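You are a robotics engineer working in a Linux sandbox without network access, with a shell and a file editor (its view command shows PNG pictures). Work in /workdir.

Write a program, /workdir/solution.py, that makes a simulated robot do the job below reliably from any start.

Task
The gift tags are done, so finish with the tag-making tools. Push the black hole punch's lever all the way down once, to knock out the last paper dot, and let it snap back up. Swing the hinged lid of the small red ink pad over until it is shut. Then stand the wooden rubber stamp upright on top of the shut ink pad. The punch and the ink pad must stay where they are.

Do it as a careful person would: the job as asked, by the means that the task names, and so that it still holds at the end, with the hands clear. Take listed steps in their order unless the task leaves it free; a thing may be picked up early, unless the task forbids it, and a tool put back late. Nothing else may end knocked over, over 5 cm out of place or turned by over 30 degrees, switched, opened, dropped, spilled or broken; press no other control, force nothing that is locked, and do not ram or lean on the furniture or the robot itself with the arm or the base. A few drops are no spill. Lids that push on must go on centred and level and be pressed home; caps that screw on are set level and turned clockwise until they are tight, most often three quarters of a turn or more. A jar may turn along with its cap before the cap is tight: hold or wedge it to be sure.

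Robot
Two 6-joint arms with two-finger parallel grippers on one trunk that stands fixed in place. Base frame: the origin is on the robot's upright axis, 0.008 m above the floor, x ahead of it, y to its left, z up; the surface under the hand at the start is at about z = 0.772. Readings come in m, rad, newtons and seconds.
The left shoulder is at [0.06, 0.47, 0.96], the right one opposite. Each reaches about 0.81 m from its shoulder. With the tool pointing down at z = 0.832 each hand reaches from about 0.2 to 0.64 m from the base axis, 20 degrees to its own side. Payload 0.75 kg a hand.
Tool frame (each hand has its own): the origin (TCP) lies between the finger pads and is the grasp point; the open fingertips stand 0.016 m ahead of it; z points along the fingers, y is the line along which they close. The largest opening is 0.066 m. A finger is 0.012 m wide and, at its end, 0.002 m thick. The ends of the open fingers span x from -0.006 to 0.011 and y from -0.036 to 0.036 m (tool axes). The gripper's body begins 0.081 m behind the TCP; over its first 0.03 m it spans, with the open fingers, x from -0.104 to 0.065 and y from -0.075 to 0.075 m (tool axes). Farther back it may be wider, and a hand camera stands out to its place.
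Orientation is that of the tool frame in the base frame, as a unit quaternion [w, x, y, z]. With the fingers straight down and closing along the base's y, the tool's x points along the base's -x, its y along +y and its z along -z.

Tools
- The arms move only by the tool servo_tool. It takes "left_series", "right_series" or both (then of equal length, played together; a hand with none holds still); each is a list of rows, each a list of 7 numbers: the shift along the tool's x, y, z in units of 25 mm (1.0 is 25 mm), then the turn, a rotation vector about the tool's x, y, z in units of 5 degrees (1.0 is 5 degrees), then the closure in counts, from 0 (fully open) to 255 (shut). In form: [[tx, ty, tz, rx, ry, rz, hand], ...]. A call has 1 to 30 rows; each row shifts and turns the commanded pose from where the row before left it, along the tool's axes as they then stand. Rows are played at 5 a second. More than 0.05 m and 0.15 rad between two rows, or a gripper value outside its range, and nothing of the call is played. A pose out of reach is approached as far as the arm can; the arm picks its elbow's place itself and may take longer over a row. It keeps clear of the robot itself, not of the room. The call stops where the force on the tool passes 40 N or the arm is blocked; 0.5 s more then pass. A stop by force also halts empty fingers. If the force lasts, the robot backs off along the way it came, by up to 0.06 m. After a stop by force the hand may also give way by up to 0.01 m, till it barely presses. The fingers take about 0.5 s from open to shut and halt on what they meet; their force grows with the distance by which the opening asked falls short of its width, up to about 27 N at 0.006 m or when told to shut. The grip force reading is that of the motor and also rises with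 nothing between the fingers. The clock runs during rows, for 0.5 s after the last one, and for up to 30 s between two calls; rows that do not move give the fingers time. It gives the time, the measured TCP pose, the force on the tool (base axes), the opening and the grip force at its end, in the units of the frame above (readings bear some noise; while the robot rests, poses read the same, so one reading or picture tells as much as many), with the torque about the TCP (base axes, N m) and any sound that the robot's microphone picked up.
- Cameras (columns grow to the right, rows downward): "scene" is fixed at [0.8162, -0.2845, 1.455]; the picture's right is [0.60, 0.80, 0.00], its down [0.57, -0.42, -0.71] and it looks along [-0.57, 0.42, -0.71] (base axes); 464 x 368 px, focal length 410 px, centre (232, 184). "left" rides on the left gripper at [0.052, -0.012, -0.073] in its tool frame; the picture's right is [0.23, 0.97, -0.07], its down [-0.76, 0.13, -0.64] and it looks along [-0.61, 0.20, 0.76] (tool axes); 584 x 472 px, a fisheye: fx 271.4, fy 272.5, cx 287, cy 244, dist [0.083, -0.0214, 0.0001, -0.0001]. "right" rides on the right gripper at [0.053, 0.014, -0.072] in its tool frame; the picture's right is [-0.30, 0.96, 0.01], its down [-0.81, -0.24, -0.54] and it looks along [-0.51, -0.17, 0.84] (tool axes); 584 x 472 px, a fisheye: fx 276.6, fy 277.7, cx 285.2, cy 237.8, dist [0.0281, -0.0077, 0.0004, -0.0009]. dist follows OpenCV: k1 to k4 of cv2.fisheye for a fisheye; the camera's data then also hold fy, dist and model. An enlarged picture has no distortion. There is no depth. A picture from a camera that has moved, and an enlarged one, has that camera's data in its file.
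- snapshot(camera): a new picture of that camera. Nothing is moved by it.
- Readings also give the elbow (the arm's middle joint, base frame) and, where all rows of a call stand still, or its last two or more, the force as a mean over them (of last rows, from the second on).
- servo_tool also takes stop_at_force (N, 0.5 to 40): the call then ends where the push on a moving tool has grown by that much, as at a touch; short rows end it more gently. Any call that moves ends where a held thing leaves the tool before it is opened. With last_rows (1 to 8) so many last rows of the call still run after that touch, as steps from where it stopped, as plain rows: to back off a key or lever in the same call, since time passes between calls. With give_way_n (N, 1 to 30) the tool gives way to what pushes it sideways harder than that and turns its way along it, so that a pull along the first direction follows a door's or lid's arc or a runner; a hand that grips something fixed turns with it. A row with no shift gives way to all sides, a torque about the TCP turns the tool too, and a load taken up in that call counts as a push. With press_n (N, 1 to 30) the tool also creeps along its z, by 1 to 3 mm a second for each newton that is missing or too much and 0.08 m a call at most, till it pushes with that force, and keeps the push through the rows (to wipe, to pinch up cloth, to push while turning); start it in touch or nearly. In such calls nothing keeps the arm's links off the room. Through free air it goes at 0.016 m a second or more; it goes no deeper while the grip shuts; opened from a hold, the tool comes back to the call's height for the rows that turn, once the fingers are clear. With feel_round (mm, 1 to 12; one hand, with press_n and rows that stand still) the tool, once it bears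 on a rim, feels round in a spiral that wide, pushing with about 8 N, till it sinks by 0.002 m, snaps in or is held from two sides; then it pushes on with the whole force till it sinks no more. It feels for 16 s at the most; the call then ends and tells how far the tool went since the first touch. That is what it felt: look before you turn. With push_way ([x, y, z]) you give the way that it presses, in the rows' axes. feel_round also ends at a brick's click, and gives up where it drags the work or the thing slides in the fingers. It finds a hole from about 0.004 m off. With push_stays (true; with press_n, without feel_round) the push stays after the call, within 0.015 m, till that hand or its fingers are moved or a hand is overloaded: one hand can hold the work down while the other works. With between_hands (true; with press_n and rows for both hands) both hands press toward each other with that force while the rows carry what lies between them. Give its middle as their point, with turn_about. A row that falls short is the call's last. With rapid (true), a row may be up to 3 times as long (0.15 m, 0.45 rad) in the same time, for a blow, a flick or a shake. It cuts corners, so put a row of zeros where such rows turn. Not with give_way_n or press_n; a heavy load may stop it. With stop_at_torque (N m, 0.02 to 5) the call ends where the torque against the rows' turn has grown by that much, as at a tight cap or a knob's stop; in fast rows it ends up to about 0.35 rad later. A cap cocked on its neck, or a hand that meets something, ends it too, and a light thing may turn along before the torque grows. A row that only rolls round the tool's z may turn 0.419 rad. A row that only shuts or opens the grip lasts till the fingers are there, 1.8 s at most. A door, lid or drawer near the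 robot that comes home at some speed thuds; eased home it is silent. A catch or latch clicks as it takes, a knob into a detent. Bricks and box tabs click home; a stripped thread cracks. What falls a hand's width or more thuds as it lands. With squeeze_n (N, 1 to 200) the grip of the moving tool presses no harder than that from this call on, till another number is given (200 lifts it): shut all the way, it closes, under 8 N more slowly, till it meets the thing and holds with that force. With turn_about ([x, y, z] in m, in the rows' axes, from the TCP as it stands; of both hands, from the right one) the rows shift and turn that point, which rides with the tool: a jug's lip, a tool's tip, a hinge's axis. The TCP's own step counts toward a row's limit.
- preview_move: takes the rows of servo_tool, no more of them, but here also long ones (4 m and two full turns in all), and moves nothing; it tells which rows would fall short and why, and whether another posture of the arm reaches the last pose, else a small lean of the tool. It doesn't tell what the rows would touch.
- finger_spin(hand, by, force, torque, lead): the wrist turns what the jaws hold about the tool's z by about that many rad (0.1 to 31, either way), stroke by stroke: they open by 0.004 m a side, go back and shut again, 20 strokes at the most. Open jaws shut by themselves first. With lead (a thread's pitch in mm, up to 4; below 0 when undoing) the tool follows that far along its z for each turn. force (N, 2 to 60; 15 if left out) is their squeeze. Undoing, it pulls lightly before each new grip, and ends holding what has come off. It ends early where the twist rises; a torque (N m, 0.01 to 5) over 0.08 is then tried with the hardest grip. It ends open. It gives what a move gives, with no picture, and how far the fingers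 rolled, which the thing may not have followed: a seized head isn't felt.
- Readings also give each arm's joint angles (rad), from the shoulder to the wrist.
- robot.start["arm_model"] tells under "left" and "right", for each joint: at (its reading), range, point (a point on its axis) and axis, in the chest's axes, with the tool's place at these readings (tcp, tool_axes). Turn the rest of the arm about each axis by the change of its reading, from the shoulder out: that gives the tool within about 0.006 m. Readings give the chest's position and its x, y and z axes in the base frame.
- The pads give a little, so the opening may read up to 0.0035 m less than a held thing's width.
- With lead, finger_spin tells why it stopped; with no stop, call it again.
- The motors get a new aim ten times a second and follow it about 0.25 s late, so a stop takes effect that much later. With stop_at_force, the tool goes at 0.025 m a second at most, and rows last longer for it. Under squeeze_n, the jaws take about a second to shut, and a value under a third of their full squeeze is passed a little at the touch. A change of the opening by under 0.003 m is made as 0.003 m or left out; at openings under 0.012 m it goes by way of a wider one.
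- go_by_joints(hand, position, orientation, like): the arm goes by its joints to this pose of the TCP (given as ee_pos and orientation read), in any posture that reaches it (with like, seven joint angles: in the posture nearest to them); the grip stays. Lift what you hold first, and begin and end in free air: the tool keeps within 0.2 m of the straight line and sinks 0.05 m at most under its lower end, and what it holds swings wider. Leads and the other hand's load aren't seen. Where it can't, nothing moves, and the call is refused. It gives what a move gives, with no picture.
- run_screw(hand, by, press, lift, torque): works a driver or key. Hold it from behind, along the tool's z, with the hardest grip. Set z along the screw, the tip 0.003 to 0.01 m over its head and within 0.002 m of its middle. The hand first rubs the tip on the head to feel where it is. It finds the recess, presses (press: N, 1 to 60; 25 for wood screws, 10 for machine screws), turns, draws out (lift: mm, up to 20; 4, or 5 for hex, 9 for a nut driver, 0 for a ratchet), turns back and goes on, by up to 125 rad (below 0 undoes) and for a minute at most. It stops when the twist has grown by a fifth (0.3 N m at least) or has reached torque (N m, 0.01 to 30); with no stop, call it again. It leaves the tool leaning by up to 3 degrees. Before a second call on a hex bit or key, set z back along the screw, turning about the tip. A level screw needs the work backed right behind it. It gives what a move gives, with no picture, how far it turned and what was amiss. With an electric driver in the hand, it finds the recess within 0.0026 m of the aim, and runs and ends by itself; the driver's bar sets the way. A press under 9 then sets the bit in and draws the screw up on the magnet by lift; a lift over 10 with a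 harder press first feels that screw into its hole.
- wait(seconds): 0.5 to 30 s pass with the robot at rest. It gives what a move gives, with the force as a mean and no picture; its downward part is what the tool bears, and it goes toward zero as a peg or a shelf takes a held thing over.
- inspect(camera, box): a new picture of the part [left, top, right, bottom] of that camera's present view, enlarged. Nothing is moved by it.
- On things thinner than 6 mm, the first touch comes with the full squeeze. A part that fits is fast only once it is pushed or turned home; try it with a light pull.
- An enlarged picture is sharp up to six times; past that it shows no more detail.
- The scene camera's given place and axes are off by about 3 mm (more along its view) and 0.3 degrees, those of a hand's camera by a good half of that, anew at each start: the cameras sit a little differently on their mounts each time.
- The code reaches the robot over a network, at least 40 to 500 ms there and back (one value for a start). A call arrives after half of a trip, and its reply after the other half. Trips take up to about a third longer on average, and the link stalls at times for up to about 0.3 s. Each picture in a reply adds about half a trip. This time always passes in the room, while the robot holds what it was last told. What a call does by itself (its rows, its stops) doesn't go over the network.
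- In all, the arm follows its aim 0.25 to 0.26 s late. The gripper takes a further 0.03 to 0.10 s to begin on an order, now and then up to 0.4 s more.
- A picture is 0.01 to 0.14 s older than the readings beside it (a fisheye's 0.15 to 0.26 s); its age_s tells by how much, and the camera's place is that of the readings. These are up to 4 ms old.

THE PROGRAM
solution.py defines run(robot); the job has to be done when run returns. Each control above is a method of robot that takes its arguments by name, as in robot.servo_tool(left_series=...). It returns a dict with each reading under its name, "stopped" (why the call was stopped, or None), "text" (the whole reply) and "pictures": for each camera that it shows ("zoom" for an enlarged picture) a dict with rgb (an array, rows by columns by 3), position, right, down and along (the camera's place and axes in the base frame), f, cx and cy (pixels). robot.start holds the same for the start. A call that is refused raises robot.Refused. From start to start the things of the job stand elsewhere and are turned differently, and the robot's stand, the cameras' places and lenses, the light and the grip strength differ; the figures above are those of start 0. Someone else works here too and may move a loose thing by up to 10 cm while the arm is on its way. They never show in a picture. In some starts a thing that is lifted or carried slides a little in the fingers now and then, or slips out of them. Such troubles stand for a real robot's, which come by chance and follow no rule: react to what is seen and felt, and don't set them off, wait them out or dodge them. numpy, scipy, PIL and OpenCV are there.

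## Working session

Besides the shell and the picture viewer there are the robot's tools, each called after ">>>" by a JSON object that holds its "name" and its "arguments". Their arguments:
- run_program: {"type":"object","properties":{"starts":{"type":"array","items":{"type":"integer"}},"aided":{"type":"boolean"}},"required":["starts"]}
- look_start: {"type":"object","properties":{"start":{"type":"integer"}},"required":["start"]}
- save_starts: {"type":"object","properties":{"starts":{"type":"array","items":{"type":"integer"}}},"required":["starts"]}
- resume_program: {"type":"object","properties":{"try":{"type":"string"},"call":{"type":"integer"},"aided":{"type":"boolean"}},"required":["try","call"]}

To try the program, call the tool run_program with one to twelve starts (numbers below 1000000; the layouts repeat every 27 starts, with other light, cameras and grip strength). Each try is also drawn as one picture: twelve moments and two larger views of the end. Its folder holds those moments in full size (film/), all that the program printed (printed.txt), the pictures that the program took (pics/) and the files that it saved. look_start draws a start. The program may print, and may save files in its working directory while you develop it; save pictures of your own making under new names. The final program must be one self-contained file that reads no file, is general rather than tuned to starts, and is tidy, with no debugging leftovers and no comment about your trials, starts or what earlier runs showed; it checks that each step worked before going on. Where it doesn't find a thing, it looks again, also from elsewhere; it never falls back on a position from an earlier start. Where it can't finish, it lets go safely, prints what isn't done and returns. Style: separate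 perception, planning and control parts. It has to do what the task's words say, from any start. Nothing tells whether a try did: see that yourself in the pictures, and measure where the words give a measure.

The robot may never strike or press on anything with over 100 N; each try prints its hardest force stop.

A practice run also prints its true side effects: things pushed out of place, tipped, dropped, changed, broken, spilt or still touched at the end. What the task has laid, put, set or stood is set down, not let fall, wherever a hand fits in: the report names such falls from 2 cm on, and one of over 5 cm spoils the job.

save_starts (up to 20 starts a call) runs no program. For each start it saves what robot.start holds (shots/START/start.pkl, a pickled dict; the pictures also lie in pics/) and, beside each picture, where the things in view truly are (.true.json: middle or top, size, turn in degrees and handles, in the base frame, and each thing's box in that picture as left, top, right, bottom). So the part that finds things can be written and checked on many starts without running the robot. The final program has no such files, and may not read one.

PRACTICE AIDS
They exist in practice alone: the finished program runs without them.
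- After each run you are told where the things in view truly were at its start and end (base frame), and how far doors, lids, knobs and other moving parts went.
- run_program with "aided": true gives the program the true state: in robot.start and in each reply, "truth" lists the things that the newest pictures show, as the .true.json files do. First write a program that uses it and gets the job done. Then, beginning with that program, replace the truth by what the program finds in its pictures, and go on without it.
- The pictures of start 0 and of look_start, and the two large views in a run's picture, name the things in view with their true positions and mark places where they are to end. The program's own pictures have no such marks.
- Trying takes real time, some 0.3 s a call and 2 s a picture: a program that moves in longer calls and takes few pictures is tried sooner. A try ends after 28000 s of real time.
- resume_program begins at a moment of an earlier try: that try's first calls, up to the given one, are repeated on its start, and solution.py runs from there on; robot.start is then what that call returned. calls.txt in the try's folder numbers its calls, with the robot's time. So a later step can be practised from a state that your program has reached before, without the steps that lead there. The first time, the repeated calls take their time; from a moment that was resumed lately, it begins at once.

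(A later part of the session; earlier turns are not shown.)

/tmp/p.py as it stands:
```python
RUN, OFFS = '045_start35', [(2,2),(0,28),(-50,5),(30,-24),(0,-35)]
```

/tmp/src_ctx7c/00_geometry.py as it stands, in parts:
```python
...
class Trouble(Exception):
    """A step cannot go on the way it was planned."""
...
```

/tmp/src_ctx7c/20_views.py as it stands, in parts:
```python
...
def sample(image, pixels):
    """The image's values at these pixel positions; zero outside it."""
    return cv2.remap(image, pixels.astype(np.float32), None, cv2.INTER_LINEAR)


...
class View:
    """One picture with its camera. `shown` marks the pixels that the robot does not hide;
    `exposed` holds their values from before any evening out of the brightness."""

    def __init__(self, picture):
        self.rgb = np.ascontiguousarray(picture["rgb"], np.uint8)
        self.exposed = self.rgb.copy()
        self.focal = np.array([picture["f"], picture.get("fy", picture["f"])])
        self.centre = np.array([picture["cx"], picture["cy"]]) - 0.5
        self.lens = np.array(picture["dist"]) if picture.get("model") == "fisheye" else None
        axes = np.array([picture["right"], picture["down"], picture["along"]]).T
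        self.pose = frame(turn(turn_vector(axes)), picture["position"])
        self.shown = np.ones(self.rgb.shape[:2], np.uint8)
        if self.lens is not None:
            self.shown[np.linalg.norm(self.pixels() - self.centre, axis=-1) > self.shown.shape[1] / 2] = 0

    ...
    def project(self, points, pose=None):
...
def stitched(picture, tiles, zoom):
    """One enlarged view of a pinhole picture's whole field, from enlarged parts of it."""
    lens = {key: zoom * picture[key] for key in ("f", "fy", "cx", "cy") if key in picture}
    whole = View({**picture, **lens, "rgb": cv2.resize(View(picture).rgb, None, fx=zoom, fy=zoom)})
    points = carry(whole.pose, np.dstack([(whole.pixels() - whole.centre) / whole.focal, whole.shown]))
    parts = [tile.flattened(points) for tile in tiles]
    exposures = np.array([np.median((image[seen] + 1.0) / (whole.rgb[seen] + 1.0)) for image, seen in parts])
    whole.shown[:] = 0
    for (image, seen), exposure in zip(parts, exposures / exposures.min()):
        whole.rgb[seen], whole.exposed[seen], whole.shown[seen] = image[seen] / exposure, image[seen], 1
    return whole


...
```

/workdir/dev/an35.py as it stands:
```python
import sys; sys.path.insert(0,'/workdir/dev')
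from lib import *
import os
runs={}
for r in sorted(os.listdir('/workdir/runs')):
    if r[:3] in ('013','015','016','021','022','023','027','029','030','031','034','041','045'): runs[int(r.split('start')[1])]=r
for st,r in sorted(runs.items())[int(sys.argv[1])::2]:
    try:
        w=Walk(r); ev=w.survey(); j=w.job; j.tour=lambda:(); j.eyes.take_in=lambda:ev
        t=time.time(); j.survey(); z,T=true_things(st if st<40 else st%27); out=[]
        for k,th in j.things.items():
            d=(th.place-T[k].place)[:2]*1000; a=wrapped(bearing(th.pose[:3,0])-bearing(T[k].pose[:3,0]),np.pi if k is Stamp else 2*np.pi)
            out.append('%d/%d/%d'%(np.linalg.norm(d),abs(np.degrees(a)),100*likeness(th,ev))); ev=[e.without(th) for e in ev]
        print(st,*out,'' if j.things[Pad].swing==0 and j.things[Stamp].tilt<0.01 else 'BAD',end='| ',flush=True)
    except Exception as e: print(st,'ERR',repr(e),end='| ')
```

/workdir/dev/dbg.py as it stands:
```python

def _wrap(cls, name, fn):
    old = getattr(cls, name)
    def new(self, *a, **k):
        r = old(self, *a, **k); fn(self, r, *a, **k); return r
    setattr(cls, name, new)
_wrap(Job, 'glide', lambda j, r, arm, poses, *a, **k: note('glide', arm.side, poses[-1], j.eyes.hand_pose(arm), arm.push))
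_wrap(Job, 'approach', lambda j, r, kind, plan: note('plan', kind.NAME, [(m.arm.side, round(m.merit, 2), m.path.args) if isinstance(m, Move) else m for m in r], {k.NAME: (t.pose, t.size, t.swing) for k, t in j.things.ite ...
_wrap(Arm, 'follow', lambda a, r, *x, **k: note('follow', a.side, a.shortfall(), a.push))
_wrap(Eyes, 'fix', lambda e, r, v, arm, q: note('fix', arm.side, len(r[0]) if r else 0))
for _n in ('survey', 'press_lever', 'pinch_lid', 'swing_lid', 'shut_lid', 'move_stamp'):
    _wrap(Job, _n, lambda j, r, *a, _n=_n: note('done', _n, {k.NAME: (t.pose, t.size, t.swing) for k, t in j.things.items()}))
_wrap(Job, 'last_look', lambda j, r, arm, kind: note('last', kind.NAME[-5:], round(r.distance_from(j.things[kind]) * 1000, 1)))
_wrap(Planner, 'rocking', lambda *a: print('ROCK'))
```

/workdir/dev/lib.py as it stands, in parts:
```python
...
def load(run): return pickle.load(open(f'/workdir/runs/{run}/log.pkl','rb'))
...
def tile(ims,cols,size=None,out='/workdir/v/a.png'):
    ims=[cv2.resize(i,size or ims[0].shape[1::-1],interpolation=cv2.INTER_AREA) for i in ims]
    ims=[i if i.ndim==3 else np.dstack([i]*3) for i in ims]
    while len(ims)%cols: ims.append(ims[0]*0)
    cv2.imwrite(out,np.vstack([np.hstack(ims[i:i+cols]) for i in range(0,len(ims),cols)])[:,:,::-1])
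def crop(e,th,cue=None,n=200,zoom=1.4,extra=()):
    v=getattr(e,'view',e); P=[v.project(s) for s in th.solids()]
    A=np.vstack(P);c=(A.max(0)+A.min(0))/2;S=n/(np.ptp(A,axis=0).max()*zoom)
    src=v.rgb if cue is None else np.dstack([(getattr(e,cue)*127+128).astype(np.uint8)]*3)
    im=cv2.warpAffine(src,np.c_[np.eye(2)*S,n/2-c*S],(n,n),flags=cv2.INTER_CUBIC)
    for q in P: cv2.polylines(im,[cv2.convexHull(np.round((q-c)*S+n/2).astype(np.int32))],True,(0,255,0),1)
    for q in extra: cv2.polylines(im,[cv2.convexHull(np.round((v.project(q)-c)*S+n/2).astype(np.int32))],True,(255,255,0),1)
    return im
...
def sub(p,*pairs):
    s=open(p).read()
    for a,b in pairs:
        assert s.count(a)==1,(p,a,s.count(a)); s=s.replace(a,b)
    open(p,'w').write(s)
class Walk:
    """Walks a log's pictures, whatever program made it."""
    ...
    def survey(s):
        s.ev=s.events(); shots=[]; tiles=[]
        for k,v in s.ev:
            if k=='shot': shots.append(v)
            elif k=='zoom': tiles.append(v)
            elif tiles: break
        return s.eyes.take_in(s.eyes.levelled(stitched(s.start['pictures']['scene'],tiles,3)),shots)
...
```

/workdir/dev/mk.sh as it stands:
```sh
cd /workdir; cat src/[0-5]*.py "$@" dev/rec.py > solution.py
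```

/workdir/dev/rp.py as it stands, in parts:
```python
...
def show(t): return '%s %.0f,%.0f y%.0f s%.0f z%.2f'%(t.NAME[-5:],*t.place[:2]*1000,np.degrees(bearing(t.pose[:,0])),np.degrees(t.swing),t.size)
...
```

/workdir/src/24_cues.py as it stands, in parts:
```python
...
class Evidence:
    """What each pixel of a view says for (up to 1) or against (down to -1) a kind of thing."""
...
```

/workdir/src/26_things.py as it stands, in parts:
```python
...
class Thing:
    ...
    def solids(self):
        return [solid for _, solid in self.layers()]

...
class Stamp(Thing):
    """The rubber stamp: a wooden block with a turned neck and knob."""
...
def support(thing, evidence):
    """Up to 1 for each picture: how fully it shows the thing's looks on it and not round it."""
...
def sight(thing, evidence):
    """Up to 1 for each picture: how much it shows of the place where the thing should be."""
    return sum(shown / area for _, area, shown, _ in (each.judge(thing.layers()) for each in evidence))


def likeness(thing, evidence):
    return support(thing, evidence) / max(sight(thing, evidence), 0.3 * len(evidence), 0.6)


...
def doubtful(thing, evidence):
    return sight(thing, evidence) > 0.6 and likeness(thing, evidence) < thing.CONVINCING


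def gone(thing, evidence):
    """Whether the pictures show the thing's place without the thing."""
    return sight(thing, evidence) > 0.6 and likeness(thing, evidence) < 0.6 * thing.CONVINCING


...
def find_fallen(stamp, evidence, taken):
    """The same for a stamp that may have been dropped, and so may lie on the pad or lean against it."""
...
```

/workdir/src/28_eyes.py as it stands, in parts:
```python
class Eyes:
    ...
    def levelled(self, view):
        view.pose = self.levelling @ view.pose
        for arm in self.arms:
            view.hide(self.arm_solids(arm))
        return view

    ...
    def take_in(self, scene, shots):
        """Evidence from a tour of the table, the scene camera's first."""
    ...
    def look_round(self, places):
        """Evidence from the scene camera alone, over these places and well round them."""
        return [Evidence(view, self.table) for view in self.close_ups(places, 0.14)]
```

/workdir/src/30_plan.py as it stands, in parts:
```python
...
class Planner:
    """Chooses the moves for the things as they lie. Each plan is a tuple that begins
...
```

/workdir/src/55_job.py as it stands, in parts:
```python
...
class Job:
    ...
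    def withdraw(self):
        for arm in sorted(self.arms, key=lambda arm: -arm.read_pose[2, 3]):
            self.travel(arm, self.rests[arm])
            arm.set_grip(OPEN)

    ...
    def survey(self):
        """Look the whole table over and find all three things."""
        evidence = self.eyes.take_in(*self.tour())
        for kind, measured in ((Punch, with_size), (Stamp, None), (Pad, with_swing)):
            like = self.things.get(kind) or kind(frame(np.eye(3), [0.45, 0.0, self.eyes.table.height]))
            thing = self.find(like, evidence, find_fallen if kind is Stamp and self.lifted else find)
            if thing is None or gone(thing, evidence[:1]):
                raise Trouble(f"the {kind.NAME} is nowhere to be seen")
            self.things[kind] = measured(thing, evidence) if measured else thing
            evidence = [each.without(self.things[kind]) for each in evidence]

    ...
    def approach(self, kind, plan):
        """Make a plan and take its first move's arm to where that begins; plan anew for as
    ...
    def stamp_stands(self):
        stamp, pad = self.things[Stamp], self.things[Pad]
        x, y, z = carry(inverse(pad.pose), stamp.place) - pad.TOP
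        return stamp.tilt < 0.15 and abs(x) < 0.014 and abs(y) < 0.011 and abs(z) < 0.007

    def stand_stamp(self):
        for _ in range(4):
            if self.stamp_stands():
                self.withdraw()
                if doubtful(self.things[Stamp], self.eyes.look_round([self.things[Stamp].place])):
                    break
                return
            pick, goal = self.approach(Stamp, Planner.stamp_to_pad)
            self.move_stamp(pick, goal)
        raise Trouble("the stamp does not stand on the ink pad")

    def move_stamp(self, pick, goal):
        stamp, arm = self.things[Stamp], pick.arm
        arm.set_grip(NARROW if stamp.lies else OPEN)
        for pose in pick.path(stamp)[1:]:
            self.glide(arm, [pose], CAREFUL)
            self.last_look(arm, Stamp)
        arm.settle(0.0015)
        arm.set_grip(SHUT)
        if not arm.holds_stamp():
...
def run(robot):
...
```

>>> {"name": "run_program", "arguments": {"starts": [125,126,127,128,129,130,131,132,133,161]}}

```text
start 125: the program ran to its end; ended at 441 s after 192 calls; force stops 0; side effects: none; picture: runs/053_start125/film.png
truly, at the start (base frame, m): hole punch lever middle [0.453, 0.209, 0.842], turned to -0.0 degrees (shut 0.0, open 16.0); ink pad lid middle [0.507, -0.018, 0.795], turned to -0.0 degrees (shut 0.0, open 180.0); rubber stamp middle [0.414, -0.074, 0.823], turned 177.0 degrees; red ink pad middle [0.502, -0.074, 0.792], turned -6.0 degrees; hole punch middle [0.464, 0.21, 0.803], turned -82.0 degrees; fox card middle [0.557, -0.154, 0.785], turned -60.0 degrees; paper hat cutout middle [0.576, -0.014, 0.785], turned 127.0 degrees; foam tape roll middle [0.611, 0.059, 0.789], turned -92.0 degrees; greeting card middle [0.603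, 0.239, 0.784], turned -77.0 degrees; frosted paper sprig middle [0.611, -0.1, 0.784], turned 44.0 degrees; plywood sledge shape middle [0.621, -0.009, 0.786], turned 68.0 degrees; paper poinsettia middle [0.624, -0.006, 0.784], turned 61.0 degrees; paper deer cutout middle [0.634, -0.119, 0.785], turned 22.0 degrees; paper poinsettia middle [0.641, 0.009, 0.785], turned -16.0 degrees; paper baubles cutout middle [0.636, -0.044, 0.785], turned -132.0 degrees; paper poinsettia middle [0.655, -0.013, 0.785], turned -3.0 degrees
truly, at the end (base frame, m): hole punch lever middle [0.454, 0.209, 0.842], turned to -0.0 degrees (shut 0.0, open 16.0); ink pad lid middle [0.505, -0.072, 0.799], turned to 180.0 degrees (shut 0.0, open 180.0); rubber stamp middle [0.505, -0.073, 0.84], turned 175.0 degrees; red ink pad middle [0.505, -0.074, 0.792], turned -4.0 degrees; hole punch middle [0.464, 0.21, 0.803], turned -82.0 degrees; fox card middle [0.557, -0.154, 0.785], turned -60.0 degrees; clear wrapper middle [0.584, -0.428, 0.789], its own corners [[0.55, -0.423, 0.784], [0.557, -0.448, 0.784], [0.617, -0.426, 0.784], [0.613, -0.412, 0.785]], 72% lying open; greeting card middle [0.603, 0.239, 0.784], turned -77.0 degrees
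truly, parts that move: hole punch lever turns from 0 (shut) to 16 (open) degrees: -0 at the start, -0 to 16 on the way, -0 at the end; ink pad lid turns from 0 (shut) to 180 (open) degrees: -0 at the start, -0 to 180 on the way, 180 at the end
Done: the punch was pressed once, and the stamp stands on the shut ink pad.

start 126: the program ran to its end; ended at 371 s after 165 calls; force stops 0; side effects: none; picture: runs/053_start126/film.png
truly, at the start (base frame, m): hole punch lever middle [0.439, 0.162, 0.832], turned to -0.0 degrees (shut 0.0, open 16.0); ink pad lid middle [0.439, -0.047, 0.788], turned to -0.0 degrees (shut 0.0, open 180.0); rubber stamp middle [0.467, -0.163, 0.816], turned 173.0 degrees; red ink pad middle [0.432, 0.009, 0.785], turned -173.0 degrees; hole punch middle [0.448, 0.161, 0.795], turned -94.0 degrees; greeting card middle [0.591, 0.211, 0.777], turned -81.0 degrees; foam tape roll middle [0.608, 0.037, 0.782], turned -89.0 degrees; paper hat cutout middle [0.59, -0.055, 0.778], turned 94.0 degrees; fox card middle [0.555, -0.116, 0.778], turned -69.0 degrees; plywood sledge shape middle [0.622, -0.03, 0.779], turned 71.0 degrees; paper poinsettia middle [0.625, -0.027, 0.777], turned 64.0 degrees; paper poinsettia middle [0.641, -0.011, 0.778], turned -13.0 degrees; paper baubles cutout middle [0.638, -0.064, 0.778], turned -129.0 degrees; paper poinsettia middle [0.656, -0.032, 0.777], turned 0.0 degrees; paper snowball cutout middle [0.657, -0.052, 0.777], turned 13.0 degrees
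truly, at the end (base frame, m): hole punch lever middle [0.439, 0.162, 0.832], turned to -0.0 degrees (shut 0.0, open 16.0); ink pad lid middle [0.434, 0.011, 0.792], turned to 180.0 degrees (shut 0.0, open 180.0); rubber stamp middle [0.436, 0.012, 0.833], turned -178.0 degrees; red ink pad middle [0.434, 0.012, 0.785], turned -178.0 degrees; hole punch middle [0.449, 0.161, 0.795], turned -94.0 degrees; fox card middle [0.555, -0.116, 0.778], turned -69.0 degrees; greeting card middle [0.591, 0.211, 0.777], turned -81.0 degrees; patterned paper sheet middle [0.601, 0.382, 0.777], its own corners [[0.539, 0.45, 0.777], [0.533, 0.32, 0.777], [0.663, 0.315, 0.777], [0.668, 0.444, 0.777]], 100% lying open
truly, parts that move: hole punch lever turns from 0 (shut) to 16 (open) degrees: -0 at the start, -0 to 16 on the way, -0 at the end; ink pad lid turns from 0 (shut) to 180 (open) degrees: -0 at the start, -0 to 180 on the way, 180 at the end
Done: the punch was pressed once, and the stamp stands on the shut ink pad.

start 127: the program ran to its end; ended at 430 s after 198 calls; force stops 0; side effects: none; picture: runs/053_start127/film.png
truly, at the start (base frame, m): hole punch lever middle [0.464, 0.162, 0.83], turned to -0.0 degrees (shut 0.0, open 16.0); ink pad lid middle [0.409, 0.031, 0.783], turned to -0.0 degrees (shut 0.0, open 180.0); rubber stamp middle [0.418, -0.072, 0.812], turned 121.0 degrees; red ink pad middle [0.355, 0.047, 0.781], turned -107.0 degrees; fox card middle [0.543, -0.175, 0.773], turned -50.0 degrees; paper hat cutout middle [0.582, -0.071, 0.774], turned 68.0 degrees; hole punch middle [0.475, 0.163, 0.791], turned -83.0 degrees; plywood sledge shape middle [0.619, -0.054, 0.775], turned 65.0 degrees; frosted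 paper sprig middle [0.605, -0.145, 0.773], turned 41.0 degrees; foam tape roll middle [0.613, 0.014, 0.777], turned -95.0 degrees; paper poinsettia middle [0.623, -0.051, 0.773], turned 58.0 degrees; paper baubles cutout middle [0.632, -0.09, 0.774], turned -135.0 degrees; paper deer cutout middle [0.626, -0.165, 0.774], turned 18.0 degrees; paper poinsettia middle [0.641, -0.037, 0.774], turned -19.0 degrees; paper snowball cutout middle [0.651, -0.08, 0.773], turned 7.0 degrees; paper poinsettia middle [0.653, -0.06, 0.773], turned -6.0 degrees
truly, at the end (base frame, m): hole punch lever middle [0.464, 0.162, 0.83], turned to -0.0 degrees (shut 0.0, open 16.0); ink pad lid middle [0.354, 0.05, 0.788], turned to 180.0 degrees (shut 0.0, open 180.0); rubber stamp middle [0.353, 0.051, 0.829], turned -108.0 degrees; red ink pad middle [0.353, 0.051, 0.781], turned -109.0 degrees; hole punch middle [0.475, 0.163, 0.791], turned -83.0 degrees; fox card middle [0.543, -0.175, 0.773], turned -50.0 degrees
truly, parts that move: hole punch lever turns from 0 (shut) to 16 (open) degrees: -0 at the start, -0 to 16 on the way, -0 at the end; ink pad lid turns from 0 (shut) to 180 (open) degrees: -0 at the start, -0 to 180 on the way, 180 at the end
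Done: the punch was pressed once, and the stamp stands on the shut ink pad.

start 128: the program ran to its end; ended at 321 s after 159 calls; force stops 0; side effects: none; picture: runs/053_start128/film.png
truly, at the start (base frame, m): hole punch lever middle [0.485, 0.194, 0.842], turned to -0.0 degrees (shut 0.0, open 16.0); ink pad lid middle [0.408, 0.0, 0.798], turned to -0.0 degrees (shut 0.0, open 180.0); rubber stamp middle [0.449, -0.21, 0.826], turned -36.0 degrees; red ink pad middle [0.457, 0.026, 0.795], turned 118.0 degrees; hole punch middle [0.493, 0.189, 0.805], turned -122.0 degrees; fox card middle [0.534, -0.159, 0.788], turned -104.0 degrees; greeting card middle [0.653, 0.197, 0.787], turned -139.0 degrees; foam tape roll middle [0.643, 0.031, 0.792], turned -97.0 degrees; paper hat cutout middle [0.599, -0.056, 0.788], turned 44.0 degrees; plywood sledge shape middle [0.647, -0.037, 0.79], turned 63.0 degrees; paper poinsettia middle [0.65, -0.035, 0.787], turned 56.0 degrees
truly, at the end (base frame, m): hole punch lever middle [0.485, 0.194, 0.842], turned to -0.0 degrees (shut 0.0, open 16.0); ink pad lid middle [0.46, 0.027, 0.802], turned to 180.0 degrees (shut 0.0, open 180.0); rubber stamp middle [0.461, 0.028, 0.844], turned -60.0 degrees; red ink pad middle [0.462, 0.028, 0.795], turned 121.0 degrees; hole punch middle [0.493, 0.189, 0.805], turned -122.0 degrees; fox card middle [0.534, -0.159, 0.788], turned -104.0 degrees; clear wrapper middle [0.572, -0.452, 0.793], its own corners [[0.539, -0.444, 0.787], [0.543, -0.469, 0.787], [0.605, -0.453, 0.787], [0.602, -0.438, 0.788]], 72% lying open
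truly, parts that move: hole punch lever turns from 0 (shut) to 16 (open) degrees: -0 at the start, -0 to 16 on the way, -0 at the end; ink pad lid turns from 0 (shut) to 180 (open) degrees: -0 at the start, -0 to 180 on the way, 180 at the end
Done: the punch was pressed once, and the stamp stands on the shut ink pad.

start 129: the program ran to its end; ended at 427 s after 171 calls; force stops 0; side effects: none; picture: runs/053_start129/film.png
truly, at the start (base frame, m): hole punch lever middle [0.459, 0.167, 0.835], turned to -0.0 degrees (shut 0.0, open 16.0); ink pad lid middle [0.29, -0.072, 0.791], turned to -0.0 degrees (shut 0.0, open 180.0); rubber stamp middle [0.333, -0.186, 0.82], turned 153.0 degrees; red ink pad middle [0.345, -0.064, 0.789], turned 99.0 degrees; hole punch middle [0.468, 0.165, 0.799], turned -103.0 degrees; foam tape roll middle [0.623, 0.027, 0.785], turned -91.0 degrees; paper hat cutout middle [0.594, -0.057, 0.782], turned 72.0 degrees; greeting card middle [0.607, 0.201, 0.781], turned -91.0 degrees; fox card middle [0.579, -0.126, 0.781], turned -49.0 degrees; plywood sledge shape middle [0.634, -0.041, 0.783], turned 69.0 degrees; paper poinsettia middle [0.637, -0.038, 0.781], turned 62.0 degrees; paper poinsettia middle [0.654, -0.023, 0.781], turned -15.0 degrees; paper baubles cutout middle [0.649, -0.076, 0.782], turned -131.0 degrees; paper poinsettia middle [0.668, -0.044, 0.781], turned -2.0 degrees; frosted paper sprig middle [0.625, -0.132, 0.781], turned 45.0 degrees; small paper poinsettia middle [0.678, -0.064, 0.782], turned 87.0 degrees
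truly, at the end (base frame, m): hole punch lever middle [0.459, 0.167, 0.835], turned to -0.0 degrees (shut 0.0, open 16.0); ink pad lid middle [0.344, -0.066, 0.796], turned to 180.0 degrees (shut 0.0, open 180.0); rubber stamp middle [0.346, -0.067, 0.837], turned 98.0 degrees; red ink pad middle [0.346, -0.066, 0.789], turned 99.0 degrees; hole punch middle [0.468, 0.165, 0.799], turned -103.0 degrees; fox card middle [0.579, -0.126, 0.781], turned -49.0 degrees
truly, parts that move: hole punch lever turns from 0 (shut) to 16 (open) degrees: -0 at the start, -0 to 16 on the way, -0 at the end; ink pad lid turns from 0 (shut) to 180 (open) degrees: -0 at the start, -0 to 180 on the way, 180 at the end
ROCK
Done: the punch was pressed once, and the stamp stands on the shut ink pad.

start 130: the program ran to its end; ended at 694 s after 301 calls; force stops 0; side effects: none; picture: runs/053_start130/film.png
truly, at the start (base frame, m): hole punch lever middle [0.437, 0.126, 0.839], turned to -0.0 degrees (shut 0.0, open 16.0); ink pad lid middle [0.435, -0.119, 0.792], turned to -0.0 degrees (shut 0.0, open 180.0); rubber stamp middle [0.446, -0.221, 0.821], turned -129.0 degrees; red ink pad middle [0.449, -0.064, 0.79], turned 165.0 degrees; hole punch middle [0.446, 0.122, 0.8], turned -115.0 degrees; paper hat cutout middle [0.563, -0.09, 0.783], turned 69.0 degrees; foam tape roll middle [0.599, -0.012, 0.786], turned -92.0 degrees; fox card middle [0.554, -0.151, 0.782], turned -100.0 degrees; greeting card middle [0.591, 0.171, 0.782], turned -86.0 degrees; plywood sledge shape middle [0.609, -0.08, 0.784], turned 67.0 degrees; paper poinsettia middle [0.612, -0.077, 0.782], turned 60.0 degrees; frosted paper sprig middle [0.598, -0.171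, 0.782], turned 43.0 degrees; paper deer cutout middle [0.62, -0.19, 0.783], turned 21.0 degrees; paper poinsettia middle [0.629, -0.062, 0.782], turned -17.0 degrees; paper baubles cutout middle [0.623, -0.115, 0.783], turned -133.0 degrees
truly, at the end (base frame, m): hole punch lever middle [0.437, 0.126, 0.839], turned to -0.0 degrees (shut 0.0, open 16.0); ink pad lid middle [0.448, -0.063, 0.797], turned to 180.0 degrees (shut 0.0, open 180.0); rubber stamp middle [0.448, -0.064, 0.838], turned 158.0 degrees; red ink pad middle [0.449, -0.062, 0.79], turned 158.0 degrees; hole punch middle [0.447, 0.122, 0.8], turned -115.0 degrees; fox card middle [0.554, -0.151, 0.782], turned -100.0 degrees; greeting card middle [0.591, 0.171, 0.782], turned -86.0 degrees; patterned paper sheet middle [0.614, 0.333, 0.782], its own corners [[0.556, 0.405, 0.782], [0.542, 0.275, 0.782], [0.671, 0.261, 0.782], [0.685, 0.391, 0.782]], 100% lying open; clear wrapper middle [0.568, -0.499, 0.787], its own corners [[0.534, -0.494, 0.782], [0.541, -0.518, 0.782], [0.601, -0.497, 0.782], [0.597, -0.483, 0.782]], 72% lying open
truly, parts that move: hole punch lever turns from 0 (shut) to 16 (open) degrees: -0 at the start, -0 to 16 on the way, -0 at the end; ink pad lid turns from 0 (shut) to 180 (open) degrees: -0 at the start, -0 to 180 on the way, 180 at the end
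ROCK
Trouble: the stamp does not stand on the ink pad.
Trouble: the stamp does not stand on the ink pad.
Trouble: the stamp does not stand on the ink pad.
Trouble: the stamp does not stand on the ink pad.
Trouble: the stamp does not stand on the ink pad.
Trouble: the stamp does not stand on the ink pad.
Not done: standing the stamp on the ink pad.

start 131: the program ran to its end; ended at 334 s after 168 calls; force stops 0; side effects: none; picture: runs/053_start131/film.png
truly, at the start (base frame, m): hole punch lever middle [0.489, 0.214, 0.841], turned to -0.0 degrees (shut 0.0, open 16.0); ink pad lid middle [0.403, 0.01, 0.796], turned to -0.0 degrees (shut 0.0, open 180.0); rubber stamp middle [0.576, -0.151, 0.824], turned 165.0 degrees; red ink pad middle [0.45, 0.042, 0.793], turned 124.0 degrees; hole punch middle [0.497, 0.219, 0.803], turned -59.0 degrees; greeting card middle [0.65, 0.236, 0.785], turned -98.0 degrees; foam tape roll middle [0.648, 0.057, 0.79], turned -95.0 degrees; fox card middle [0.606, -0.09, 0.786], turned -91.0 degrees; paper hat cutout middle [0.613, -0.025, 0.786], turned 92.0 degrees; frosted paper sprig middle [0.64, -0.101, 0.785], turned 41.0 degrees; plywood sledge shape middle [0.654, -0.011, 0.788], turned 65.0 degrees; paper poinsettia middle [0.658, -0.008, 0.785], turned 58.0 degrees; paper poinsettia middle [0.676, 0.006, 0.786], turned -19.0 degrees; paper deer cutout middle [0.661, -0.122, 0.786], turned 19.0 degrees; paper baubles cutout middle [0.667, -0.047, 0.787], turned -135.0 degrees; patterned paper sheet middle [0.677, 0.401, 0.786], its own corners [[0.622, 0.475, 0.786], [0.603, 0.347, 0.785], [0.731, 0.327, 0.785], [0.751, 0.456, 0.785]], 100% lying open
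truly, at the end (base frame, m): hole punch lever middle [0.489, 0.214, 0.841], turned to -0.0 degrees (shut 0.0, open 16.0); ink pad lid middle [0.452, 0.043, 0.8], turned to 180.0 degrees (shut 0.0, open 180.0); rubber stamp middle [0.455, 0.044, 0.841], turned 124.0 degrees; red ink pad middle [0.454, 0.044, 0.793], turned 124.0 degrees; hole punch middle [0.498, 0.219, 0.803], turned -59.0 degrees; clear wrapper middle [0.596, -0.428, 0.79], its own corners [[0.562, -0.421, 0.785], [0.568, -0.446, 0.785], [0.629, -0.428, 0.785], [0.626, -0.413, 0.786]], 72% lying open
truly, parts that move: hole punch lever turns from 0 (shut) to 16 (open) degrees: -0 at the start, -0 to 16 on the way, -0 at the end; ink pad lid turns from 0 (shut) to 180 (open) degrees: -0 at the start, -0 to 180 on the way, 180 at the end
Done: the punch was pressed once, and the stamp stands on the shut ink pad.

start 132: the program ran to its end; ended at 311 s after 159 calls; force stops 0; side effects: none; picture: runs/053_start132/film.png
truly, at the start (base frame, m): hole punch lever middle [0.458, 0.152, 0.831], turned to -0.0 degrees (shut 0.0, open 16.0); ink pad lid middle [0.452, 0.039, 0.787], turned to -0.0 degrees (shut 0.0, open 180.0); rubber stamp middle [0.406, -0.189, 0.816], turned 105.0 degrees; red ink pad middle [0.396, 0.045, 0.785], turned -97.0 degrees; hole punch middle [0.465, 0.145, 0.794], turned -133.0 degrees; fox card middle [0.571, -0.138, 0.777], turned -68.0 degrees; greeting card middle [0.63, 0.163, 0.777], turned -105.0 degrees; paper hat cutout middle [0.591, -0.102, 0.778], turned 127.0 degrees
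truly, at the end (base frame, m): hole punch lever middle [0.458, 0.152, 0.831], turned to -0.0 degrees (shut 0.0, open 16.0); ink pad lid middle [0.395, 0.046, 0.792], turned to 180.0 degrees (shut 0.0, open 180.0); rubber stamp middle [0.395, 0.046, 0.833], turned 84.0 degrees; red ink pad middle [0.394, 0.046, 0.785], turned -97.0 degrees; hole punch middle [0.465, 0.145, 0.794], turned -133.0 degrees; fox card middle [0.571, -0.138, 0.777], turned -68.0 degrees
truly, parts that move: hole punch lever turns from 0 (shut) to 16 (open) degrees: -0 at the start, -0 to 16 on the way, -0 at the end; ink pad lid turns from 0 (shut) to 180 (open) degrees: -0 at the start, -0 to 180 on the way, 180 at the end
Done: the punch was pressed once, and the stamp stands on the shut ink pad.

start 133: the program ran to its end; ended at 343 s after 165 calls; force stops 0; side effects: none; picture: runs/053_start133/film.png
truly, at the start (base frame, m): hole punch lever middle [0.454, 0.08, 0.835], turned to -0.0 degrees (shut 0.0, open 16.0); ink pad lid middle [0.472, -0.089, 0.79], turned to -0.0 degrees (shut 0.0, open 180.0); rubber stamp middle [0.436, -0.237, 0.818], turned 136.0 degrees; red ink pad middle [0.444, -0.04, 0.787], turned -151.0 degrees; hole punch middle [0.464, 0.08, 0.798], turned -89.0 degrees; greeting card middle [0.619, 0.09, 0.779], turned -31.0 degrees; patterned paper sheet middle [0.633, 0.272, 0.78], its own corners [[0.575, 0.344, 0.78], [0.562, 0.214, 0.779], [0.691, 0.201, 0.779], [0.704, 0.33, 0.779]], 100% lying open; foam tape roll middle [0.621, -0.073, 0.784], turned -92.0 degrees; fox card middle [0.572, -0.278, 0.78], turned -65.0 degrees; paper hat cutout middle [0.586, -0.162, 0.78], turned 134.0 degrees
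truly, at the end (base frame, m): hole punch lever middle [0.454, 0.08, 0.835], turned to -0.0 degrees (shut 0.0, open 16.0); ink pad lid middle [0.446, -0.038, 0.794], turned to 180.0 degrees (shut 0.0, open 180.0); rubber stamp middle [0.445, -0.039, 0.835], turned -153.0 degrees; red ink pad middle [0.445, -0.037, 0.787], turned -151.0 degrees; hole punch middle [0.464, 0.08, 0.798], turned -89.0 degrees; fox card middle [0.572, -0.278, 0.78], turned -65.0 degrees
truly, parts that move: hole punch lever turns from 0 (shut) to 16 (open) degrees: -0 at the start, -0 to 16 on the way, -0 at the end; ink pad lid turns from 0 (shut) to 180 (open) degrees: -0 at the start, -0 to 180 on the way, 180 at the end
Done: the punch was pressed once, and the stamp stands on the shut ink pad.

start 161: the program ran to its end; ended at 357 s after 162 calls; force stops 0; side effects: none; picture: runs/053_start161/film.png
truly, at the start (base frame, m): hole punch lever middle [0.484, 0.134, 0.842], turned to -0.0 degrees (shut 0.0, open 16.0); ink pad lid middle [0.533, 0.026, 0.797], turned to -0.0 degrees (shut 0.0, open 180.0); rubber stamp middle [0.469, -0.225, 0.825], turned 145.0 degrees; red ink pad middle [0.532, -0.03, 0.794], turned -1.0 degrees; hole punch middle [0.494, 0.132, 0.805], turned -102.0 degrees; greeting card middle [0.635, 0.138, 0.787], turned -89.0 degrees; foam tape roll middle [0.632, -0.037, 0.791], turned -96.0 degrees; fox card middle [0.573, -0.177, 0.787], turned -34.0 degrees; paper hat cutout middle [0.593, -0.12, 0.787], turned 103.0 degrees; patterned paper sheet middle [0.67, 0.307, 0.787], its own corners [[0.618, 0.382, 0.787], [0.595, 0.254, 0.787], [0.723, 0.231, 0.787], [0.746, 0.359, 0.787]], 100% lying open
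truly, at the end (base frame, m): hole punch lever middle [0.484, 0.135, 0.842], turned to -0.0 degrees (shut 0.0, open 16.0); ink pad lid middle [0.536, -0.029, 0.802], turned to 180.0 degrees (shut 0.0, open 180.0); rubber stamp middle [0.536, -0.031, 0.843], turned 179.0 degrees; red ink pad middle [0.536, -0.031, 0.794], turned 0.0 degrees; hole punch middle [0.494, 0.132, 0.805], turned -102.0 degrees; fox card middle [0.573, -0.177, 0.787], turned -34.0 degrees
truly, parts that move: hole punch lever turns from 0 (shut) to 16 (open) degrees: -0 at the start, -0 to 16 on the way, -0 at the end; ink pad lid turns from 0 (shut) to 180 (open) degrees: -0 at the start, -0 to 180 on the way, 180 at the end
Done: the punch was pressed once, and the stamp stands on the shut ink pad.
```

```bash
cd /workdir && export OMP_NUM_THREADS=1 OPENBLAS_NUM_THREADS=1 && cat > dev/an42.py <<'E'
import sys; sys.path.insert(0,'/workdir/dev')
from lib import *
import os
from multiprocessing import Pool
def one(run):
    w=Walk(run); ev0=w.survey(); last=None
    for k,v in w.ev:
        if k=='zoom': last=w.eyes.levelled(v)
    d=[n for n in w.notes if n[0]=='done']; s=Stamp(*d[-1][2][Stamp.NAME]); e=Evidence(last,w.eyes.table)
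    first=[round(float(likeness(k(*d[0][2][k.NAME]),ev0[:1])/k.CONVINCING),2) for k in (Punch,Stamp,Pad)]
    return round(float(likeness(s,[e])),2),run[9:],first,[crop(e,s,c,200,1.8) for c in (None,'wood')]
if __name__=='__main__':
    R=sorted(Pool(2).map(one,[r for r in sorted(os.listdir('/workdir/runs')) if r[:3] in sys.argv[1:]],1),key=lambda r:r[0])
    print([r[:2] for r in R[:8]]); print([sorted((r[2][i],r[1]) for r in R)[:3] for i in range(3)]); tile([i for r in R[:2] for i in r[3]],4)
E
python dev/an42.py 041 045 051 052 053
```

```text
[(0.24, '113'), (0.42, '130'), (0.66, '113'), (0.75, '131'), (0.79, '125'), (0.86, '35'), (0.88, '118'), (0.88, '126')]
[[(2.6, '108'), (2.73, '123'), (2.94, '114')], [(1.28, '130'), (1.35, '131'), (1.43, '124')], [(1.38, '123'), (1.71, '111'), (1.77, '129')]]
```

View /workdir/v/a.png

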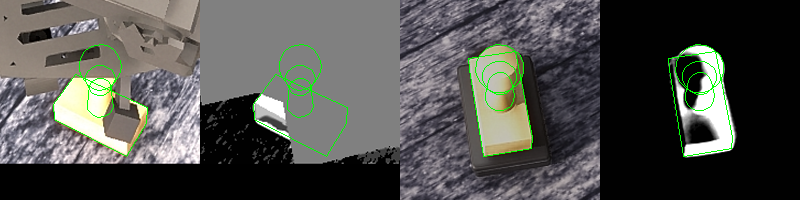

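```bash
cd /workdir && export OMP_NUM_THREADS=1 OPENBLAS_NUM_THREADS=1 && python - <<'E'
s=open('src/55_job.py').read()
a=s.index('    def stand_stamp'); b=s.index('    def move_stamp')
s=s[:a]+'''    def stand_stamp(self):
        """Move the stamp till it is seen to stand on the pad with the hands clear."""
        for _ in range(5):
            if self.stamp_stands():
                return
            self.move_stamp(*self.approach(Stamp, Planner.stamp_to_pad))
            self.withdraw()
            if doubtful(self.things[Stamp], self.eyes.look_round([self.things[Stamp].place])):
                self.survey()
        raise Trouble("the stamp does not stand on the ink pad")

'''+s[b:]
open('src/55_job.py','w').write(s)
E
python dev/padmove.py 051 052 053 | tail -5 | cut -c1-900; python - <<'E'
import sys; sys.path.insert(0,'dev')
from lib import *
for r in ('053_start130','052_start122','051_start109'):
    i=-1
    for l in load(r):
        if l[0]!='note': i+=1
        elif l[1][:2]==('done','shut_lid'): print(r,i)
E
echo "RUN, OFFS = '053_start130', [(3,0),(0,28),(45,5),(0,-30),(-42,-10)]" > /tmp/p.py; bash dev/mk.sh dev/dbg.py dev/x_drop.py /tmp/p.py
```

```text
053_start130 | 53 ink p 0,0 y0 s0 | 89 pinch -0,0 y0 s20 | 94 ink p 1,1 y-4 s20 | 147 shut_ 2,0 y-7 s180
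053_start131 | 53 ink p 0,0 y0 s0 | 80 pinch 0,-0 y0 s20 | 86 ink p 0,-0 y-0 s20 | 140 shut_ 1,-4 y-0 s180
053_start132 | 52 ink p 0,0 y0 s0 | 74 pinch 0,0 y-0 s20 | 78 ink p -1,-1 y-1 s20 | 134 shut_ -1,-2 y-0 s180
053_start133 | 55 ink p 0,0 y0 s0 | 77 pinch 0,0 y0 s20 | 82 ink p -1,-0 y-0 s20 | 136 shut_ -2,2 y-1 s180
053_start161 | 52 ink p 0,0 y0 s0 | 76 pinch 0,0 y0 s20 | 80 ink p 4,-1 y-0 s20 | 137 shut_ 4,-1 y0 s180
053_start130 147
052_start122 152
051_start109 138
```

>>> {"name": "resume_program", "arguments": {"try": "053_start130", "call": 138, "aided": true}}

```text
start 130: the program ran to its end; ended at 942 s after 272 calls; force stops 0; side effects: stamp tipped; picture: runs/054_start130/film.png
truly, at the start (base frame, m): hole punch lever middle [0.437, 0.126, 0.839], turned to -0.0 degrees (shut 0.0, open 16.0); ink pad lid middle [0.435, -0.119, 0.792], turned to -0.0 degrees (shut 0.0, open 180.0); rubber stamp middle [0.446, -0.221, 0.821], turned -129.0 degrees; red ink pad middle [0.449, -0.064, 0.79], turned 165.0 degrees; hole punch middle [0.446, 0.122, 0.8], turned -115.0 degrees; paper hat cutout middle [0.563, -0.09, 0.783], turned 69.0 degrees; foam tape roll middle [0.599, -0.012, 0.786], turned -92.0 degrees; fox card middle [0.554, -0.151, 0.782], turned -100.0 degrees; greeting card middle [0.591, 0.171, 0.782], turned -86.0 degrees; plywood sledge shape middle [0.609, -0.08, 0.784], turned 67.0 degrees; paper poinsettia middle [0.612, -0.077, 0.782], turned 60.0 degrees; frosted paper sprig middle [0.598, -0.171, 0.782], turned 43.0 degrees; paper deer cutout middle [0.62, -0.19, 0.783], turned 21.0 degrees; paper poinsettia middle [0.629, -0.062, 0.782], turned -17.0 degrees; paper baubles cutout middle [0.623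, -0.115, 0.783], turned -133.0 degrees
truly, at the end (base frame, m): hole punch lever middle [0.437, 0.126, 0.839], turned to -0.0 degrees (shut 0.0, open 16.0); ink pad lid middle [0.447, -0.065, 0.797], turned to 180.0 degrees (shut 0.0, open 180.0); rubber stamp middle [0.34, -0.009, 0.797], turned 0.0 degrees; red ink pad middle [0.448, -0.063, 0.79], turned 158.0 degrees; hole punch middle [0.446, 0.122, 0.8], turned -115.0 degrees; fox card middle [0.554, -0.151, 0.782], turned -100.0 degrees; clear wrapper middle [0.568, -0.499, 0.787], its own corners [[0.534, -0.494, 0.782], [0.541, -0.518, 0.782], [0.601, -0.497, 0.782], [0.597, -0.483, 0.782]], 72% lying open; greeting card middle [0.591, 0.171, 0.782], turned -86.0 degrees; patterned paper sheet middle [0.614, 0.333, 0.782], its own corners [[0.556, 0.405, 0.782], [0.542, 0.275, 0.782], [0.671, 0.261, 0.782], [0.685, 0.391, 0.782]], 100% lying open
truly, parts that move: hole punch lever turns from 0 (shut) to 16 (open) degrees: -0 at the start, -0 to 16 on the way, -0 at the end; ink pad lid turns from 0 (shut) to 180 (open) degrees: -0 at the start, -0 to 180 on the way, 180 at the end
true [ 446. -221.  821.] pad [449. -62.] [457. -60.] 3.14 | [ 8.  2. -8.] t0
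Trouble: DROP.
true [446. -64. 838.] pad [448. -62.] [458. -59.] 3.14 | [ 9.  3. -6.] t0
=> None
Trouble: DROP.
true [483.  16. 797.] pad [448. -63.] [457. -60.] 3.14 | [10.  3. -7.] t90
true [340.  -9. 797.] pad [448. -63.] [457. -60.] 3.14 | [ 9.  3. -7.] t90
Trouble: the rubber stamp is nowhere to be seen.
true [340.  -9. 797.] pad [448. -63.] [457. -60.] 3.14 | [ 9.  3. -7.] t90
Trouble: the rubber stamp is nowhere to be seen.
true [340.  -9. 797.] pad [448. -63.] [457. -60.] 3.14 | [ 9.  3. -7.] t90
Trouble: the rubber stamp is nowhere to be seen.
true [340.  -9. 797.] pad [448. -63.] [457. -60.] 3.14 | [ 9.  3. -7.] t90
Trouble: the rubber stamp is nowhere to be seen.
true [340.  -9. 797.] pad [448. -63.] [457. -60.] 3.14 | [ 9.  3. -7.] t90
Trouble: the rubber stamp is nowhere to be seen.
=> the rubber stamp is nowhere to be seen
```

```bash
cd /workdir && export OMP_NUM_THREADS=1 OPENBLAS_NUM_THREADS=1 && cat > dev/an43.py <<'E'
import sys; sys.path.insert(0,'/workdir/dev')
from lib import *
w=Walk(sys.argv[1]); w.survey(); shots=[]; tiles=[]
for k,v in w.ev:
    if k=='shot': shots.append(v); tiles=[]
    elif k=='zoom': tiles.append(v)
ev=w.eyes.take_in(w.eyes.levelled(stitched(w.start['pictures']['scene'],tiles,3)),shots[-8:])
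d=[n for n in w.notes if n[0]=='done']; s=Stamp(*d[-1][2][Stamp.NAME])
print([(round(float(support(s,[e])),2),round(float(sight(s,[e])),2)) for e in ev],likeness(s,ev))
f=find_fallen(s,ev,[]); print(f and (f.place*1000,s.place*1000,likeness(f,ev)))
e=ev[0]; m=np.zeros(e.view.shown.shape,np.uint8)
for x in s.solids(): cv2.fillConvexPoly(m,cv2.convexHull(e.view.project(x).round().astype(np.int32)),1)
for mm in (m>0,e.cover<-0.5): print([np.percentile(c[mm],[10,50,90,99]) for c in e.colour],np.median(e.view.exposed[mm],axis=0))
tile([crop(e,s,c,200,1.8) for e in ev[:2] for c in (None,'wood')],4)
E
python dev/an43.py 054_start130
```

```text
Traceback (most recent call last):
  File "/workdir/dev/an43.py", line 4, in <module>
    for k,v in w.ev:
               ^^^^
  File "/workdir/dev/lib.py", line 62, in events
    elif l[0]=='snapshot': yield 'shot',s.eyes.shoot(s.job.arms[l[1]['camera']=='right'])
                                        ~~~~~~~~~~~~^^^^^^^^^^^^^^^^^^^^^^^^^^^^^^^^^^^^^
  File "/workdir/src/28_eyes.py", line 47, in shoot
    view = View(self.robot.snapshot(camera=arm.side)["pictures"][arm.side])
                ~~~~~~~~~~~~~~~~~~~~~~~~~~~~~~~~~~~~~~~~~~~~~~~~^^^^^^^^^^
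KeyError: 'left'
```

View /workdir/v/a.png

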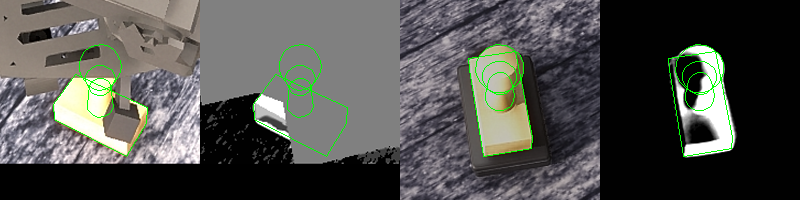

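```bash
cd /workdir && export OMP_NUM_THREADS=1 OPENBLAS_NUM_THREADS=1 && sed -i "s/elif l\[0\]=='snapshot': yield/elif l[0]=='snapshot' and l[1]['camera']!='scene': yield/" dev/lib.py && python dev/an43.py 054_start130
```

```text
[(0.22, 1.0), (0.84, 1.0), (0.0, 0.0), (0.16, 0.06), (0.38, 0.54), (0.9, 1.0), (0.05, 0.0), (0.05, 0.0), (0.2, 0.15)] 0.7466478047793558
(array([349.47,  33.05, 790.26]), array([349.25,  32.8 , 790.26]), np.float64(0.7545718421285548))
[array([-0.03, -0.02,  0.14,  0.2 ]), array([0.03, 0.15, 0.62, 0.77]), array([0.09, 0.77, 0.78, 0.78])] [192. 190. 161.]
[array([-0.01, -0.  ,  0.02,  0.12]), array([-0.05, -0.01,  0.04,  0.32]), array([-0.53,  0.06,  0.55,  1.21])] [75. 71. 81.]
```

View /workdir/v/a.png

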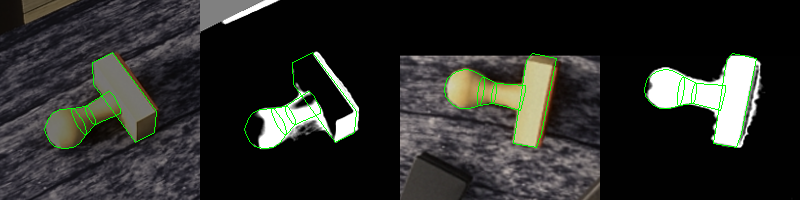

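```bash
cd /workdir && export OMP_NUM_THREADS=1 OPENBLAS_NUM_THREADS=1 && python - <<'E'
import sys; sys.path.insert(0,'dev')
from lib import sub
sub('src/20_views.py',("        self.exposed = self.rgb.copy()\n","        ceiling = max(np.percentile(self.rgb[..., 0], 99.8), 170)\n        self.exposed = self.rgb * np.float32(255 / ceiling)\n"),
("`exposed` holds their values from before any evening out of the brightness.","`exposed` holds their values on a scale on which colours wash out at 255."),
('''    for (image, seen), exposure in zip(parts, exposures / exposures.min()):
        whole.rgb[seen], whole.exposed[seen], whole.shown[seen] = image[seen] / exposure, image[seen], 1
''','''    for tile, (image, seen), exposure in zip(tiles, parts, exposures / exposures.min()):
        whole.rgb[seen], whole.shown[seen] = image[seen] / exposure, 1
        whole.exposed[seen] = sample(tile.exposed, tile.project(points))[seen]
'''))
sub('src/55_job.py',("thing is None or gone(thing, evidence[:1]):","thing is None or support(thing, evidence[:1]) < -0.1:"),
('"""Look the whole table over and find all three things."""','"""Look the whole table over and find all three things. The scene camera\'s picture\n        is the newest, so it must not speak against what the others show."""'))
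E
python dev/an43.py 054_start130 | head -2; python dev/an42.py 041 045 051 052 053
```

```text
[(0.73, 1.0), (0.85, 1.0), (0.0, 0.0), (0.16, 0.06), (0.39, 0.54), (0.91, 1.0), (0.05, 0.0), (0.05, 0.0), (0.2, 0.15)] 0.8887061042233306
(array([349.47,  33.05, 790.26]), array([349.25,  32.8 , 790.26]), np.float64(0.8967264062523226))
[(0.24, '113'), (0.66, '113'), (0.75, '131'), (0.8, '125'), (0.8, '130'), (0.86, '35'), (0.88, '118'), (0.88, '127')]
[[(2.6, '108'), (2.73, '123'), (2.94, '114')], [(1.35, '131'), (1.43, '124'), (1.45, '113')], [(1.38, '123'), (1.71, '111'), (1.77, '129')]]
```

```bash
cd /workdir && export OMP_NUM_THREADS=1 OPENBLAS_NUM_THREADS=1 && sed -i "s/'041','045')/'041','045','051','052','053')/" dev/an35.py && (timeout 575 python dev/an35.py 0 > /tmp/a0.txt & timeout 575 python dev/an35.py 1 > /tmp/a1.txt; wait); python - <<'E'
import numpy as np
R=[x.split() for f in('/tmp/a0.txt','/tmp/a1.txt') for x in open(f).read().split('|') if x.strip()]
print(len(R),[r for r in R if len(r)!=4]); A=np.array([[list(map(int,p.split('/'))) for p in r[1:]] for r in R if len(r)==4]); print(A.max(0).tolist(),A[:,:,2].min(0))
E
```

```text
36 []
[[12, 1, 70], [11, 1, 104], [12, 0, 70]] [46 64 50]
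```

```bash
cd /workdir && export OMP_NUM_THREADS=1 OPENBLAS_NUM_THREADS=1 && timeout 575 python dev/an41.py 031 041 051 052 053 | sed 's/ d0//g; s/amp//g'; bash dev/mk.sh dev/dbg.py dev/x_drop.py /tmp/p.py
```

```text
(no output)
```

```bash
cd /workdir && export OMP_NUM_THREADS=1 OPENBLAS_NUM_THREADS=1 && pkill -f an41.py; pkill -f an35.py; time (timeout 575 python dev/an41.py 052 053 | sed 's/ d0//g; s/amp//g')
```

```text
113 1.8 1.6 | 118 1.7 1.7 | 119 1.8 1.5pad | 120 1.8 1.8 | 121 1.6 1.3 | 122 1.7 1.7 | 123 1.5 1.4 | 124 1.6 2.1pad | 125 1.7 1.4 | 126 1.3 1.5 | 127 1.7 1.8 | 128 1.8 1.7 | 129 1.8 1.7 | 130 2.0 1.8 | 131 1.6 1.3 | 132 1.8 1.7 | 133 1.8 1.6 | 161 1.8 1.8
real	5m33.529s
user	10m26.478s
sys	0m9.677s
```

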